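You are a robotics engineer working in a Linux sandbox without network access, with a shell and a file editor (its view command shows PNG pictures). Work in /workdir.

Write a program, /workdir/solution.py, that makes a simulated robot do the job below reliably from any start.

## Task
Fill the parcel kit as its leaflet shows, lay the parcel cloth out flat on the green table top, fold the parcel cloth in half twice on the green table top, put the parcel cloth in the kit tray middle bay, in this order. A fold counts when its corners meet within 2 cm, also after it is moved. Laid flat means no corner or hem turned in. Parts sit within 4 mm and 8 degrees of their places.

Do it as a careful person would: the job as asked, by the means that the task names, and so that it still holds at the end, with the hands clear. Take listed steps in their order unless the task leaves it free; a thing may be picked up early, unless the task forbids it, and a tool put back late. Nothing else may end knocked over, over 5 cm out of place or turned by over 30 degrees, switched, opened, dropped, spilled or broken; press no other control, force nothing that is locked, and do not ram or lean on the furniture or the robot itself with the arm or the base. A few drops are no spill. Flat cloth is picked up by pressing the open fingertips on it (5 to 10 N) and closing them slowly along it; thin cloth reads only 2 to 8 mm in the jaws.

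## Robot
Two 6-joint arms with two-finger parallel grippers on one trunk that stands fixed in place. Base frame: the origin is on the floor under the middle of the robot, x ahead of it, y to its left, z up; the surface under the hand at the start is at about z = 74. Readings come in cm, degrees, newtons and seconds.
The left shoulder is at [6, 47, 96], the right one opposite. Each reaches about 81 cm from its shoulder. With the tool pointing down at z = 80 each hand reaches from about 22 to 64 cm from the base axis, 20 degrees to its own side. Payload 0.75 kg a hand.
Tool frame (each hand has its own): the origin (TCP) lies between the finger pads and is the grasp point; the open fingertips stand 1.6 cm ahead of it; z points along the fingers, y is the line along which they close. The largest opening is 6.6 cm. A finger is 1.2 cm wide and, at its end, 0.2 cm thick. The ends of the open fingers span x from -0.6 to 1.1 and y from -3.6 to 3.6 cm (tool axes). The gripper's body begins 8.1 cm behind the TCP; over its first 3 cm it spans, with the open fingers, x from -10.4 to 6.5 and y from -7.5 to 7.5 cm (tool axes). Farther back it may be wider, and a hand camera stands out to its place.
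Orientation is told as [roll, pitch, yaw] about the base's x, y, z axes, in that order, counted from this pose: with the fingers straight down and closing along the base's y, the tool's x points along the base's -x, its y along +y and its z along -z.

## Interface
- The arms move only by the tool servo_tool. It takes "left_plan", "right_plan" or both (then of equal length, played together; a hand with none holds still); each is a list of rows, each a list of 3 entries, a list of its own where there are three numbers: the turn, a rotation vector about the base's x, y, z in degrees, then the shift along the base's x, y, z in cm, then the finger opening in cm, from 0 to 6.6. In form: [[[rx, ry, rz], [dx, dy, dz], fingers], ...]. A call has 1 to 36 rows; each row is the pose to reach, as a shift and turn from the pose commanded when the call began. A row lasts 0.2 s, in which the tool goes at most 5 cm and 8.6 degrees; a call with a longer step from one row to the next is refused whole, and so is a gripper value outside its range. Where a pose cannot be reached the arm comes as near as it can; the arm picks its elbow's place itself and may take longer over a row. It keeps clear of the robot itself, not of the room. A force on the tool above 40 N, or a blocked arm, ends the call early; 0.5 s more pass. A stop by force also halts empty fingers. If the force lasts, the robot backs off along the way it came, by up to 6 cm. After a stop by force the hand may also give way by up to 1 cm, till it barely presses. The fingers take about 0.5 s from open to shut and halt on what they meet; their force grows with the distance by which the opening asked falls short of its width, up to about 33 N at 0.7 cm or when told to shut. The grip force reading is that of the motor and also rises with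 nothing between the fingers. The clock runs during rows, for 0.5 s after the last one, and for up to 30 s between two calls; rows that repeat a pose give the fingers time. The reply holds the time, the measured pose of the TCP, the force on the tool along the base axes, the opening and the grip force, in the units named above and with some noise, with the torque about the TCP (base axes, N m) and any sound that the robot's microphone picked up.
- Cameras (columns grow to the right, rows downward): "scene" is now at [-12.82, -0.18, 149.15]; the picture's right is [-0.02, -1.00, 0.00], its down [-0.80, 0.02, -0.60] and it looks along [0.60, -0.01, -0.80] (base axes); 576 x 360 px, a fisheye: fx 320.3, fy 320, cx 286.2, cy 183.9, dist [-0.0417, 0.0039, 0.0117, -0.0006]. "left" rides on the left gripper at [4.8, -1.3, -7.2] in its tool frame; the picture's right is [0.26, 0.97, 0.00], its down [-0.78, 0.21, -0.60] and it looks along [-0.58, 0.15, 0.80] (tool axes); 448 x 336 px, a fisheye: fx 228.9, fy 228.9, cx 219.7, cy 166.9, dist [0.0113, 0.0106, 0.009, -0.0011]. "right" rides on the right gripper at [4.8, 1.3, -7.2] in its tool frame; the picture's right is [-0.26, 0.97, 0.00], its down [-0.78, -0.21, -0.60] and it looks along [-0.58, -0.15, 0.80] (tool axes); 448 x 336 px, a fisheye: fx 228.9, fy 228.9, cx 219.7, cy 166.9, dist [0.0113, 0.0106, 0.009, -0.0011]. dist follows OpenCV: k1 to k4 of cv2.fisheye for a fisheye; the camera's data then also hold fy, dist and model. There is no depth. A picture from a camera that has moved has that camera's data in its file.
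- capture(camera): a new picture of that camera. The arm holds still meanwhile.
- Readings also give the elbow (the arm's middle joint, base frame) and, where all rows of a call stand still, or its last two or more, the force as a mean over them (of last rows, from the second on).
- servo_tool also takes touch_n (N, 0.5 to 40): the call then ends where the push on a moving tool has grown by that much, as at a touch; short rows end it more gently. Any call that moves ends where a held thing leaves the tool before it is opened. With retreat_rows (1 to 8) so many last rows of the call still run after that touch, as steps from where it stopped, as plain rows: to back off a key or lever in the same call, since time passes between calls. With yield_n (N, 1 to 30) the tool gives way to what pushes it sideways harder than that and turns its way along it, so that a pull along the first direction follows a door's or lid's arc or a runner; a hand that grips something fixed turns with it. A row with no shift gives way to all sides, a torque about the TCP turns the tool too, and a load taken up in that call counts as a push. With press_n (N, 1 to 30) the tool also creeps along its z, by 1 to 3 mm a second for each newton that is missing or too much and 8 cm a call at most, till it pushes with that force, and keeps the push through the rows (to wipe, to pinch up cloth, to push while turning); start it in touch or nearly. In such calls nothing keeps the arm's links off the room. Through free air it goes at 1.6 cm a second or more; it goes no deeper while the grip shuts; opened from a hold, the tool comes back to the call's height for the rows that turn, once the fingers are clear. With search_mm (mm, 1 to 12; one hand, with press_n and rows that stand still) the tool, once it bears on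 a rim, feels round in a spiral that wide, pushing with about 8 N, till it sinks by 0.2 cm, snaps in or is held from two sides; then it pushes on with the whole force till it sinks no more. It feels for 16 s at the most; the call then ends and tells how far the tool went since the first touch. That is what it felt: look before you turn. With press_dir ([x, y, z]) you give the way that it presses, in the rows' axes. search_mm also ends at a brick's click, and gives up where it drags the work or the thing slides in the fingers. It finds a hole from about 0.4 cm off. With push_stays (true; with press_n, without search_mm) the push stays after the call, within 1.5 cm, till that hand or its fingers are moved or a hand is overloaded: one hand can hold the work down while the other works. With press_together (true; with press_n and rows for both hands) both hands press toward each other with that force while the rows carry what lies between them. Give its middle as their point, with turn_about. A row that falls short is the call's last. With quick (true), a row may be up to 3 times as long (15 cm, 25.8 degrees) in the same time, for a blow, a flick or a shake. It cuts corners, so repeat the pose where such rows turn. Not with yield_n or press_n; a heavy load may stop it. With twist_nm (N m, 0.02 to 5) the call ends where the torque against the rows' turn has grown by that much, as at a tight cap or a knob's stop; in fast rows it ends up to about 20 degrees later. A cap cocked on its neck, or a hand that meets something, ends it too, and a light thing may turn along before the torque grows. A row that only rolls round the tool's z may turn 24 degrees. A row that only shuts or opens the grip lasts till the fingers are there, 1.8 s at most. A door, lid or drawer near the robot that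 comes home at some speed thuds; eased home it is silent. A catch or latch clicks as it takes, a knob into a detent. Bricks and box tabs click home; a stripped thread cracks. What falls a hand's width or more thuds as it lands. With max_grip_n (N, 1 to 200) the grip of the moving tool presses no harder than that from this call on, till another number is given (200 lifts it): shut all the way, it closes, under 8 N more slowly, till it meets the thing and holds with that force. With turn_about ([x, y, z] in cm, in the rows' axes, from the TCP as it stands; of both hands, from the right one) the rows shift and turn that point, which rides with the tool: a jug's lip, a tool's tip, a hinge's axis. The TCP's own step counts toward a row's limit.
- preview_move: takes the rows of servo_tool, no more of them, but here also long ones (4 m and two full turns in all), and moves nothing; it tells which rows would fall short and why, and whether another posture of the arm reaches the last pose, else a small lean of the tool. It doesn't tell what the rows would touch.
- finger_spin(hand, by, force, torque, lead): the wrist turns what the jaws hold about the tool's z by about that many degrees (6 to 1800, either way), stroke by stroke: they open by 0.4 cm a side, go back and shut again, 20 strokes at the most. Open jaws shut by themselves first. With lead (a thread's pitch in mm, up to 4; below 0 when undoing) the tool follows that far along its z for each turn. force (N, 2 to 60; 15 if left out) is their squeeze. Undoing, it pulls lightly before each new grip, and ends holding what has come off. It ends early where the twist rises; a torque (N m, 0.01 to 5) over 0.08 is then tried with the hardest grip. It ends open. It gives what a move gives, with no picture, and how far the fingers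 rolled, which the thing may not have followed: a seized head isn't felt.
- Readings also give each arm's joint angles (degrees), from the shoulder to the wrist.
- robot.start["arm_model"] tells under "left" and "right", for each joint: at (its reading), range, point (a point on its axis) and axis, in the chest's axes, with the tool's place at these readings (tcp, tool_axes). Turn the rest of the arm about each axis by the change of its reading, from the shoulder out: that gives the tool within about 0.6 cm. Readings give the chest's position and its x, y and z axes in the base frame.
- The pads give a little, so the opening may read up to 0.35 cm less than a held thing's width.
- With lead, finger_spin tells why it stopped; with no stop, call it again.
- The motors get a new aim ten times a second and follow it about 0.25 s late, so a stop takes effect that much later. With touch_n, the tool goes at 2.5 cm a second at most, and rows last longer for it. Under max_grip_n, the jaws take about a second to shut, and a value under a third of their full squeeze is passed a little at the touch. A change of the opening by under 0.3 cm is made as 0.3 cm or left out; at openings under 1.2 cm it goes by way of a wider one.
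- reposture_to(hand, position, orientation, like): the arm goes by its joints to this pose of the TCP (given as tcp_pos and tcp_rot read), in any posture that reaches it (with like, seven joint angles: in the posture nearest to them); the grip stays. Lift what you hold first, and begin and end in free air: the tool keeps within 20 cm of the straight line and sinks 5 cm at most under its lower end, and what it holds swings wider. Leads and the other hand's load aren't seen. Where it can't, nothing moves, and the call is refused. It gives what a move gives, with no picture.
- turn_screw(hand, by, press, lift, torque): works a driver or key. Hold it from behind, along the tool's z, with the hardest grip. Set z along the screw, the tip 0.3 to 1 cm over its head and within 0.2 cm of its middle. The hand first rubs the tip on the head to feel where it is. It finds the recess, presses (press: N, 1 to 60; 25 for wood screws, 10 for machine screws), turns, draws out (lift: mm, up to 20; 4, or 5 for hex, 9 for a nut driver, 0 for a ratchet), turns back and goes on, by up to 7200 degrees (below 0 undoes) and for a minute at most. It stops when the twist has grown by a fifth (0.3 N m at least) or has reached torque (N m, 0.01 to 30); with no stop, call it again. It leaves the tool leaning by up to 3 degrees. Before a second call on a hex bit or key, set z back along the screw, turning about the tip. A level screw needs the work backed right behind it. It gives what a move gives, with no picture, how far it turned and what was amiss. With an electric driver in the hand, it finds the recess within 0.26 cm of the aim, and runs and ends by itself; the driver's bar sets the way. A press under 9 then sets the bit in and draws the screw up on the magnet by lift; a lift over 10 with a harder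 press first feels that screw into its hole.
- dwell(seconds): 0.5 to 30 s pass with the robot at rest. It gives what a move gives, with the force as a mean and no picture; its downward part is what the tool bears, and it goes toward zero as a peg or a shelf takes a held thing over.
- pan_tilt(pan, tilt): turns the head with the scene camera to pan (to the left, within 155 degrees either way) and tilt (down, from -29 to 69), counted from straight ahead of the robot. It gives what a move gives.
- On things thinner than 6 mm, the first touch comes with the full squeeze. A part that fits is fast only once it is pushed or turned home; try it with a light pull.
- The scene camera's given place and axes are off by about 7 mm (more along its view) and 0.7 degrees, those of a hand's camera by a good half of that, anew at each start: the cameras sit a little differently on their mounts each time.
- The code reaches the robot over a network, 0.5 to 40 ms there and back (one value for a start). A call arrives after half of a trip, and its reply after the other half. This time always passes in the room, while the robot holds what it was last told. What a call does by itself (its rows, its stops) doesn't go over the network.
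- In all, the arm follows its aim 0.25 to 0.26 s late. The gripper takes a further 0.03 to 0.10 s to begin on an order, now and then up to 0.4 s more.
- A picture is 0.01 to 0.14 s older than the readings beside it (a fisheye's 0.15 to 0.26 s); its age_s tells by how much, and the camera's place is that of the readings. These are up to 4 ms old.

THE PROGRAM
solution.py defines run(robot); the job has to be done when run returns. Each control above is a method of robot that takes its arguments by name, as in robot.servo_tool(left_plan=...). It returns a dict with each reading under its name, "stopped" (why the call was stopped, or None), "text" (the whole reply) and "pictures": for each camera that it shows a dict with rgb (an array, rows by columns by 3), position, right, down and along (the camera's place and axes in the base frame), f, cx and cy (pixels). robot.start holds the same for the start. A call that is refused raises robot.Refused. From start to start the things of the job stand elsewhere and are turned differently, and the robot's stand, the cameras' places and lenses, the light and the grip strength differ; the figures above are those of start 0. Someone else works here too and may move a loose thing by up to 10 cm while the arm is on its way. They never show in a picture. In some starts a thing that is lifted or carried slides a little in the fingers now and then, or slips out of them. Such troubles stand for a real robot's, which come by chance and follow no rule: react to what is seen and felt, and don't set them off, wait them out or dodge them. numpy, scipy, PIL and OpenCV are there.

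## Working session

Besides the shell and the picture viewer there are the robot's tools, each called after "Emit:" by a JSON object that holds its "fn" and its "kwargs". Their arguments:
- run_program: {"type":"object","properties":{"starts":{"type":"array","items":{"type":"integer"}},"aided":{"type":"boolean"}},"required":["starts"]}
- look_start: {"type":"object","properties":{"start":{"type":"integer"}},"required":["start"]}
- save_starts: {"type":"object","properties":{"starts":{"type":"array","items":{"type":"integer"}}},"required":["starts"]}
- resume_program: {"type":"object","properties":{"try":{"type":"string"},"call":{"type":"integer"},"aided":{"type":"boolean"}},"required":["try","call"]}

Start 0 reads:
time: 0.0
left_tcp_pos: [35.75, 21.62, 100.52]
left_tcp_rot: [0.7, 0.9, -0.2]
left_contact_force: [-0.1, -0.9, 0.2]
left_moment: [0.01, 0.06, 0.0]
left_gripper_width: 6.6
left_grip_force: 0.0
left_joint angles: [40.5, 7.5, 0.0, 91.1, 0.0, 82.6, 40.2]
left_elbow: [13.5, 40.59, 125.0]
right_tcp_pos: [34.2, -8.24, 101.73]
right_tcp_rot: [-1.0, 0.9, 0.4]
right_contact_force: [-0.1, -0.2, -0.2]
right_moment: [-0.02, 0.0, 0.0]
right_gripper_width: 6.6
right_grip_force: 0.1
right_joint angles: [53.9, 25.8, 0.0, 61.7, 0.1, 93.8, 53.4]
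right_elbow: [16.92, -32.1, 120.41]
chest position: [0.0, -0.01, 95.99]
chest axes: [[1.0, -0.0002, 0.0], [0.0002, 1.0, 0.0], [0.0, 0.0, 1.0]]
head pan, tilt: [-1.3, 53.1]
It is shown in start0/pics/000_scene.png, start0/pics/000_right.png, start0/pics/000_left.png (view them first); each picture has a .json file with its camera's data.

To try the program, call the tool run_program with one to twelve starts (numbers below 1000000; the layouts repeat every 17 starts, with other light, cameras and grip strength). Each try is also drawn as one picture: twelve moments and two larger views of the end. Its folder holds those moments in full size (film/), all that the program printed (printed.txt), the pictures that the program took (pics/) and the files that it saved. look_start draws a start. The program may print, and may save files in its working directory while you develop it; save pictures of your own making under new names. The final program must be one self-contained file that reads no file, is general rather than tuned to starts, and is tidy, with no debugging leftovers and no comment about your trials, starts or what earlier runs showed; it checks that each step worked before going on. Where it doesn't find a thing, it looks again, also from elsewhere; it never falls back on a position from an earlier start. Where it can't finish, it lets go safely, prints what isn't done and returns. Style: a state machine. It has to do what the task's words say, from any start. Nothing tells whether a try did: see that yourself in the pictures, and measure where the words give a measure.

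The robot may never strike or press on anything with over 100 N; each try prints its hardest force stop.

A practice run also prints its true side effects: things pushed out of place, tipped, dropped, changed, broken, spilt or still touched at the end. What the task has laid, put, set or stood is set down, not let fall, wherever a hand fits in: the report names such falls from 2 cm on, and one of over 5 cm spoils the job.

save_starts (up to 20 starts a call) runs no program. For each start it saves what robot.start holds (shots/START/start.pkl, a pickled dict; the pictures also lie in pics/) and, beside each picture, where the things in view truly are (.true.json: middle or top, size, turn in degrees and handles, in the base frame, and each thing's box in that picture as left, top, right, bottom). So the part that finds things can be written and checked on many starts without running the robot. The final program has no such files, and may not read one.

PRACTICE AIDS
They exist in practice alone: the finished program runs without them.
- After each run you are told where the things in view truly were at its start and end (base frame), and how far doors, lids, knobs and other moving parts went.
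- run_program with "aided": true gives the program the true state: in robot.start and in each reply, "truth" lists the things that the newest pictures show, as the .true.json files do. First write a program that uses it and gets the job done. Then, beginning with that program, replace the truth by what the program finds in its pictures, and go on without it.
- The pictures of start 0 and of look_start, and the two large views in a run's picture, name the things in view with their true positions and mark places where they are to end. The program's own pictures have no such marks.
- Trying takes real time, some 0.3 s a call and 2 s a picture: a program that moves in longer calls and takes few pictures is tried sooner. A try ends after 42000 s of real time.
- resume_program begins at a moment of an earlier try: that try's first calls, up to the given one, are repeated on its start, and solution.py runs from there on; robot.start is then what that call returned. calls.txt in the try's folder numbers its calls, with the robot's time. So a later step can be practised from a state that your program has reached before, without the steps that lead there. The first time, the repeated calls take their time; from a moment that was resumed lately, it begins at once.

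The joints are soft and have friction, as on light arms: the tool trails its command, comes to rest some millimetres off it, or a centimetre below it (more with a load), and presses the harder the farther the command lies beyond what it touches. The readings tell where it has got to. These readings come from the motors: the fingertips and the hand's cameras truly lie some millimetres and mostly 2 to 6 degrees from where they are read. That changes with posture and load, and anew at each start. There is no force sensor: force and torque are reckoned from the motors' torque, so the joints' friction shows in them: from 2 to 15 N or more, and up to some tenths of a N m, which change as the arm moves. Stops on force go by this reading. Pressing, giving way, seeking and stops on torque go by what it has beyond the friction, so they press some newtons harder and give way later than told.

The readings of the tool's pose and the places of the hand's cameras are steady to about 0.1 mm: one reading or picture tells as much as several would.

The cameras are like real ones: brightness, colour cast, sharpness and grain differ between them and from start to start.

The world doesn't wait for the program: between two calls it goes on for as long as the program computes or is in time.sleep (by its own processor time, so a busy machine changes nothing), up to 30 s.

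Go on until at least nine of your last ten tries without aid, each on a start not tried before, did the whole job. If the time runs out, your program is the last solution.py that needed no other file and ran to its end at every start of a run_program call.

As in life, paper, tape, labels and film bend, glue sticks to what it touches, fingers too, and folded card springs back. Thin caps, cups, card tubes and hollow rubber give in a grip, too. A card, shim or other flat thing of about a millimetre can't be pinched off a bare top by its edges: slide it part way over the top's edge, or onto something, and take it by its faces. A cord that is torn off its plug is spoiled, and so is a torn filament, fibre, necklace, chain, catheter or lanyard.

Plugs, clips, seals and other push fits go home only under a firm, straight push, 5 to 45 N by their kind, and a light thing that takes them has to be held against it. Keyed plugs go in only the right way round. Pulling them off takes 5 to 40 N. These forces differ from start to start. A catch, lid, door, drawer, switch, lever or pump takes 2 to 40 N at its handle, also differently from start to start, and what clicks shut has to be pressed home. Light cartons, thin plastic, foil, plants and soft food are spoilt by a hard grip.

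```bash
cd /workdir; ls -laR . | head -50; cat start0/pics/*.json; nproc; free -g; python3 -V; pip list 2>/dev/null
```

```text
.:
total 16
drwxr-xr-x  4 agent agent 4096 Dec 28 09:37 .
drwxr-xr-x 22 root  root  4096 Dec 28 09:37 ..
drwxr-xr-x  2 agent agent 4096 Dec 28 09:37 pics
drwxr-xr-x  3 agent agent 4096 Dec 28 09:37 start0

./pics:
total 8
drwxr-xr-x 2 agent agent 4096 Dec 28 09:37 .
drwxr-xr-x 4 agent agent 4096 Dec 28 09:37 ..

./start0:
total 12
drwxr-xr-x 3 agent agent 4096 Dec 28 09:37 .
drwxr-xr-x 4 agent agent 4096 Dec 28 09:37 ..
drwxr-xr-x 2 agent agent 4096 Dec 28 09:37 pics

./start0/pics:
total 768
drwxr-xr-x 2 agent agent   4096 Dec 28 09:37 .
drwxr-xr-x 3 agent agent   4096 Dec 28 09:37 ..
-rw-r--r-- 1 agent agent    269 Jan  1  1970 000_left.json
-rw-r--r-- 1 agent agent 238691 Jan  1  1970 000_left.png
-rw-r--r-- 1 agent agent    272 Jan  1  1970 000_right.json
-rw-r--r-- 1 agent agent 209899 Jan  1  1970 000_right.png
-rw-r--r-- 1 agent agent    272 Jan  1  1970 000_scene.json
-rw-r--r-- 1 agent agent 309102 Jan  1  1970 000_scene.png
{"position": [30.99, 20.26, 107.78], "right": [-0.2544, 0.967, 0.0165], "down": [0.7851, 0.1966, 0.5874], "along": [0.5647, 0.1624, -0.8091], "f": 228.9, "cx": 219.7, "cy": 166.9, "fy": 228.9, "dist": [0.0113, 0.0106, 0.009, -0.0011], "model": "fisheye", "age_s": 0.22}{"position": [29.27, -6.73, 108.99], "right": [0.2468, 0.9688, -0.0202], "down": [0.7867, -0.1881, 0.5879], "along": [0.5659, -0.161, -0.8087], "f": 228.9, "cx": 219.7, "cy": 166.9, "fy": 228.9, "dist": [0.0113, 0.0106, 0.009, -0.0011], "model": "fisheye", "age_s": 0.228}{"position": [-12.82, -0.18, 149.15], "right": [-0.0235, -0.9997, 0.0], "down": [-0.8, 0.0188, -0.5998], "along": [0.5996, -0.0141, -0.8002], "f": 320.3, "cx": 286.2, "cy": 183.9, "fy":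 320.0, "dist": [-0.0417, 0.0039, 0.0117, -0.0006], "model": "fisheye", "age_s": 0.221}2
               total        used        free      shared  buff/cache   available
Mem:               3           0           3           0           0           3
Swap:              0           0           0
Python 3.13.15
```

View /workdir/start0/pics/000_scene.png

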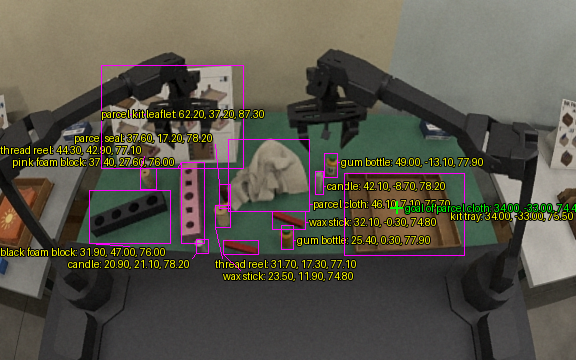

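View /workdir/start0/pics/000_right.png

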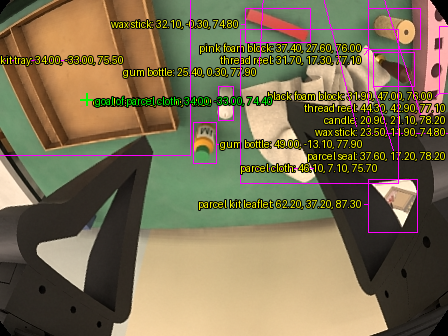

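View /workdir/start0/pics/000_left.png

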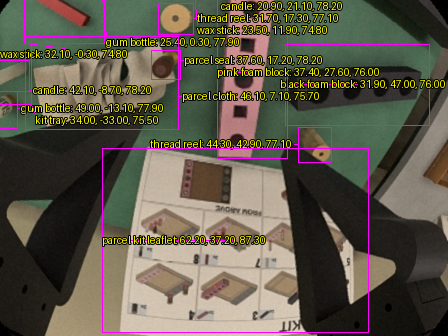

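Emit:
{"fn": "save_starts", "kwargs": {"starts": [0,1,2,3,4,5,6,7,8,9,10,11,12,13,14,15,16]}}

```text
shots/0: start.pkl, pics/000_scene.true.json, pics/000_right.true.json, pics/000_left.true.json
shots/1: start.pkl, pics/000_scene.true.json, pics/000_right.true.json, pics/000_left.true.json
shots/2: start.pkl, pics/000_scene.true.json, pics/000_right.true.json, pics/000_left.true.json
shots/3: start.pkl, pics/000_scene.true.json, pics/000_right.true.json, pics/000_left.true.json
shots/4: start.pkl, pics/000_scene.true.json, pics/000_right.true.json, pics/000_left.true.json
shots/5: start.pkl, pics/000_scene.true.json, pics/000_right.true.json, pics/000_left.true.json
shots/6: start.pkl, pics/000_scene.true.json, pics/000_right.true.json, pics/000_left.true.json
shots/7: start.pkl, pics/000_scene.true.json, pics/000_right.true.json, pics/000_left.true.json
shots/8: start.pkl, pics/000_scene.true.json, pics/000_right.true.json, pics/000_left.true.json
shots/9: start.pkl, pics/000_scene.true.json, pics/000_right.true.json, pics/000_left.true.json
shots/10: start.pkl, pics/000_scene.true.json, pics/000_right.true.json, pics/000_left.true.json
shots/11: start.pkl, pics/000_scene.true.json, pics/000_right.true.json, pics/000_left.true.json
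shots/12: start.pkl, pics/000_scene.true.json, pics/000_right.true.json, pics/000_left.true.json
shots/13: start.pkl, pics/000_scene.true.json, pics/000_right.true.json, pics/000_left.true.json
shots/14: start.pkl, pics/000_scene.true.json, pics/000_right.true.json, pics/000_left.true.json
shots/15: start.pkl, pics/000_scene.true.json, pics/000_right.true.json, pics/000_left.true.json
shots/16: start.pkl, pics/000_scene.true.json, pics/000_right.true.json, pics/000_left.true.json
```

```bash
cd /workdir; python3 -c "
import numpy, scipy, PIL, cv2
print(numpy.__version__, scipy.__version__, PIL.__version__, cv2.__version__)
"; python3 -c "import matplotlib" ; python3 -c "import sklearn"; python3 -c "import torch"; which gcc g++ cc; ls shots shots/0 shots/0/pics
```

```text
2.3.5 1.16.1 12.3.0 4.12.0
shots:
0
1
10
11
12
13
14
15
16
2
3
4
5
6
7
8
9

shots/0:
pics
start.pkl

shots/0/pics:
000_left.json
000_left.png
000_left.true.json
000_right.json
000_right.png
000_right.true.json
000_scene.json
000_scene.png
000_scene.true.jsonTraceback (most recent call last):
  File "<string>", line 1, in <module>
    import matplotlib
ModuleNotFoundError: No module named 'matplotlib'
Traceback (most recent call last):
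  File "<string>", line 1, in <module>
    import sklearn
ModuleNotFoundError: No module named 'sklearn'
Traceback (most recent call last):
  File "<string>", line 1, in <module>
    import torch
ModuleNotFoundError: No module named 'torch'
which: no gcc in (/usr/local/sbin:/usr/local/bin:/usr/sbin:/usr/bin:/sbin:/bin)
which: no g++ in (/usr/local/sbin:/usr/local/bin:/usr/sbin:/usr/bin:/sbin:/bin)
which: no cc in (/usr/local/sbin:/usr/local/bin:/usr/sbin:/usr/bin:/sbin:/bin)
```

```bash
cd /workdir; cat shots/0/pics/000_scene.true.json; echo; python3 -c "
import pickle
d=pickle.load(open('shots/0/start.pkl','rb'))
for k,v in d.items():
    if k!='pictures': print(k,':',v)
for k,v in d['pictures'].items(): print(k,{a:(b if a!='rgb' else b.shape) for a,b in v.items()})
"
python3 -c "
from PIL import Image
import pickle
for s in range(17):
    d=pickle.load(open(f'shots/{s}/start.pkl','rb'))
    for c in ['scene','left','right']:
        im=Image.fromarray(d['pictures'][c]['rgb'])
        im.resize((im.width*3,im.height*3),Image.LANCZOS).save(f'pics/s{s}_{c}.png')
"
```

```text
{"time_s": 0.0, "things": [{"name": "black foam block", "centre": [31.9, 47.0, 76.0], "size": [5.2, 24.8, 4.0], "yaw": 25.0, "tilt": 0, "foot_top_z": [74.0, 78.0], "box": [89, 190, 170, 243]}, {"name": "pink foam block", "centre": [37.4, 27.6, 76.0], "size": [5.2, 24.8, 4.0], "yaw": -78.0, "tilt": 0, "foot_top_z": [74.0, 78.0], "box": [181, 162, 204, 243]}, {"name": "thread reel", "centre": [31.7, 17.3, 77.1], "size": [3.4, 3.4, 6.2], "yaw": -95.0, "tilt": 0, "foot_top_z": [74.0, 80.2], "box": [215, 205, 230, 227]}, {"name": "gum bottle", "centre": [49.0, -13.1, 77.9], "size": [3.2, 3.2, 7.9], "yaw": -147.0, "tilt": 0, "foot_top_z": [74.0, 81.9], "box": [324, 153, 337, 177]}, {"name": "gum bottle",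 "centre": [25.4, 0.3, 77.9], "size": [3.2, 3.2, 7.9], "yaw": 121.0, "tilt": 0, "foot_top_z": [74.0, 81.9], "box": [281, 225, 293, 249]}, {"name": "thread reel", "centre": [44.3, 42.9, 77.1], "size": [3.4, 3.4, 6.2], "yaw": 8.0, "tilt": 0, "foot_top_z": [74.0, 80.2], "box": [140, 168, 156, 189]}, {"name": "candle", "centre": [20.9, 21.1, 78.2], "size": [2.0, 2.0, 8.5], "yaw": -86.0, "tilt": 0, "foot_top_z": [74.0, 82.5], "box": [196, 239, 208, 253]}, {"name": "wax stick", "centre": [23.5, 11.9, 74.8], "size": [1.6, 1.6, 9.0], "yaw": -105.0, "tilt": 90, "foot_top_z": [74.0, 75.6], "box": [223, 240, 258, 254]}, {"name": "parcel seal", "centre": [37.6, 17.2, 78.2], "size": [2.4, 2.4, 8.5], "yaw": 145.0, "tilt": 0, "foot_top_z": [74.0, 82.5], "box": [219, 184, 230, 208]}, {"name": "wax stick", "centre": [32.1, -0.3, 74.8], "size": [1.6, 1.6, 9.0], "yaw": -114.0, "tilt": 90, "foot_top_z": [74.0, 75.6], "box": [272, 211, 305, 229]}, {"name": "candle", "centre": [42.1, -8.7, 78.2], "size": [2.0, 2.0, 8.5], "yaw": -118.0, "tilt": 0, "foot_top_z": [74.0, 82.5], "box": [315, 171, 323, 194]}, {"name": "parcel cloth", "centre": [46.1, 7.1, 75.7], "corners": [[62.8, 6.5, 74.1], [40.3, 18.6, 76.4], [35.1, 14.5, 74.1], [50.9, -5.0, 74.1]], "top_z": 79.3, "own_corners": [[35.1, 14.5, 74.1], [46.9, 14.5, 74.1], [61.2, 4.0, 74.1], [42.1, -6.3, 74.1]], "lies_open": 0.32, "box": [228, 139, 309, 211]}, {"name": "green table top", "top": [47.0, 0.0, 74.0], "size": [128.0, 60.0], "yaw": -90.0}, {"name": "kit tray middle bay", "top": [34.0, -33.0, 74.4], "size": [18.6, 24.6], "yaw": -90.0}, {"name": "parcel kit leaflet", "centre": [62.2, 37.2, 87.3], "size": [42.0, 19.3, 26.5], "yaw": -89.0, "tilt": 0, "foot_top_z": [74.0, 100.5], "box": [101, 65, 243, 168]}, {"name": "kit tray", "centre": [34.0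, -33.0, 75.5], "size": [31.2, 25.8, 3.0], "yaw": -90.0, "tilt": 0, "foot_top_z": [74.0, 77.0], "box": [344, 173, 464, 255]}]}
stopped : None
text : time: 0.0
left_tcp_pos: [35.75, 21.62, 100.52]
left_tcp_rot: [0.7, 0.9, -0.2]
left_contact_force: [-0.1, -0.9, 0.2]
left_moment: [0.01, 0.06, 0.0]
left_gripper_width: 6.6
left_grip_force: 0.0
left_joint angles: [40.5, 7.5, 0.0, 91.1, 0.0, 82.6, 40.2]
left_elbow: [13.5, 40.59, 125.0]
right_tcp_pos: [34.2, -8.24, 101.73]
right_tcp_rot: [-1.0, 0.9, 0.4]
right_contact_force: [-0.1, -0.2, -0.2]
right_moment: [-0.02, 0.0, 0.0]
right_gripper_width: 6.6
right_grip_force: 0.1
right_joint angles: [53.9, 25.8, 0.0, 61.7, 0.1, 93.8, 53.4]
right_elbow: [16.92, -32.1, 120.41]
chest position: [0.0, -0.01, 95.99]
chest axes: [[1.0, -0.0002, 0.0], [0.0002, 1.0, 0.0], [0.0, 0.0, 1.0]]
head pan, tilt: [-1.3, 53.1]
time : 0.0
left_tcp_pos : [35.75, 21.62, 100.52]
left_tcp_rot : [0.7, 0.9, -0.2]
left_contact_force : [-0.1, -0.9, 0.2]
left_moment : [0.01, 0.06, 0.0]
left_gripper_width : 6.6
left_grip_force : 0.0
left_joint angles : [40.5, 7.5, 0.0, 91.1, 0.0, 82.6, 40.2]
left_elbow : [13.5, 40.59, 125.0]
right_tcp_pos : [34.2, -8.24, 101.73]
right_tcp_rot : [-1.0, 0.9, 0.4]
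right_contact_force : [-0.1, -0.2, -0.2]
right_moment : [-0.02, 0.0, 0.0]
right_gripper_width : 6.6
right_grip_force : 0.1
right_joint angles : [53.9, 25.8, 0.0, 61.7, 0.1, 93.8, 53.4]
right_elbow : [16.92, -32.1, 120.41]
chest position : [0.0, -0.01, 95.99]
chest axes : [[1.0, -0.0002, 0.0], [0.0002, 1.0, 0.0], [0.0, 0.0, 1.0]]
head pan, tilt : [-1.3, 53.1]
arm_model : {'left': {'at': [40.47, 7.48, 0.0, 91.11, 0.04, 82.56, 40.23], 'range': [[-175.0, 175.0], [-104.0, 70.0], [0.0, 0.0], [2.0, 178.0], [-175.0, 175.0], [-105.0, 126.0], [-175.0, 175.0]], 'point': [[6.0, 47.0, -4.8], [6.0, 47.0, 0.0], [6.0, 47.0, 0.0], [13.46, 40.63, 28.97], [28.51, 27.8, 25.98], [36.03, 21.38, 24.49], [35.87, 21.51, 14.01]], 'axis': [[0.0, 0.0, -1.0], [0.649, 0.7608, 0.0], [0.0, 0.0, 0.0], [0.649, 0.7608, 0.0], [-0.7522, 0.6417, 0.1494], [0.6489, 0.7608, -0.0006], [0.0158, -0.0126, 0.9998]], 'slides': [False, False, False, False, False, False, False], 'tcp': [35.72, 21.63, 4.52], 'tool_axes': [[-0.9999, 0.0033, 0.015], [0.0034, 0.9999, 0.0126], [-0.015, 0.0126, -0.9998]]}, 'right': {'at': [53.92, 25.84, 0.0, 61.66, 0.14, 93.83, 53.44], 'range': [[-175.0, 175.0], [-104.0, 70.0], [0.0, 0.0], [2.0, 178.0], [-175.0, 175.0], [-105.0, 126.0], [-175.0, 175.0]], 'point': [[6.0, -47.0, -4.81], [6.0, -47.0, 0.0], [6.0, -47.0, 0.0], [16.86, -32.1, 24.4], [28.62, -15.95, 25.27], [34.51, -7.88, 25.71], [34.34, -8.06, 15.24]], 'axis': [[0.0, 0.0, 1.0], [-0.8082, 0.5889, 0.0], [0.0, 0.0, 0.0], [-0.8082, 0.5889, 0.0], [0.5884, 0.8074, 0.0435], [-0.8083, 0.5888, 0.0024], [-0.0157, -0.0174, -0.9997]], 'slides': [False, False, False, False, False, False, False], 'tcp': [34.2, -8.22, 5.74], 'tool_axes': [[-0.9999, -0.0076, 0.015], [-0.0079, 0.9998, -0.0173], [-0.0149, -0.0174, -0.9997]]}}
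scene {'position': array([-12.82,  -0.18, 149.15]), 'right': array([-0.0235, -0.9997,  0.    ]), 'down': array([-0.8   ,  0.0188, -0.5998]), 'along': array([ 0.5996, -0.0141, -0.8002]), 'f': 320.3, 'cx': 286.2, 'cy': 183.9, 'fy': 320.0, 'dist': array([-0.0417,  0.0039,  0.0117, -0.0006]), 'model': 'fisheye', 'age_s': 0.221, 'rgb': (360, 576, 3)}
right {'position': array([ 29.27,  -6.73, 108.99]), 'right': array([ 0.2468,  0.9688, -0.0202]), 'down': array([ 0.7867, -0.1881,  0.5879]), 'along': array([ 0.5659, -0.161 , -0.8087]), 'f': 228.9, 'cx': 219.7, 'cy': 166.9, 'fy': 228.9, 'dist': array([ 0.0113,  0.0106,  0.009 , -0.0011]), 'model': 'fisheye', 'age_s': 0.228, 'rgb': (336, 448, 3)}
left {'position': array([ 30.99,  20.26, 107.78]), 'right': array([-0.2544,  0.967 ,  0.0165]), 'down': array([0.7851, 0.1966, 0.5874]), 'along': array([ 0.5647,  0.1624, -0.8091]), 'f': 228.9, 'cx': 219.7, 'cy': 166.9, 'fy': 228.9, 'dist': array([ 0.0113,  0.0106,  0.009 , -0.0011]), 'model': 'fisheye', 'age_s': 0.22, 'rgb': (336, 448, 3)}
```

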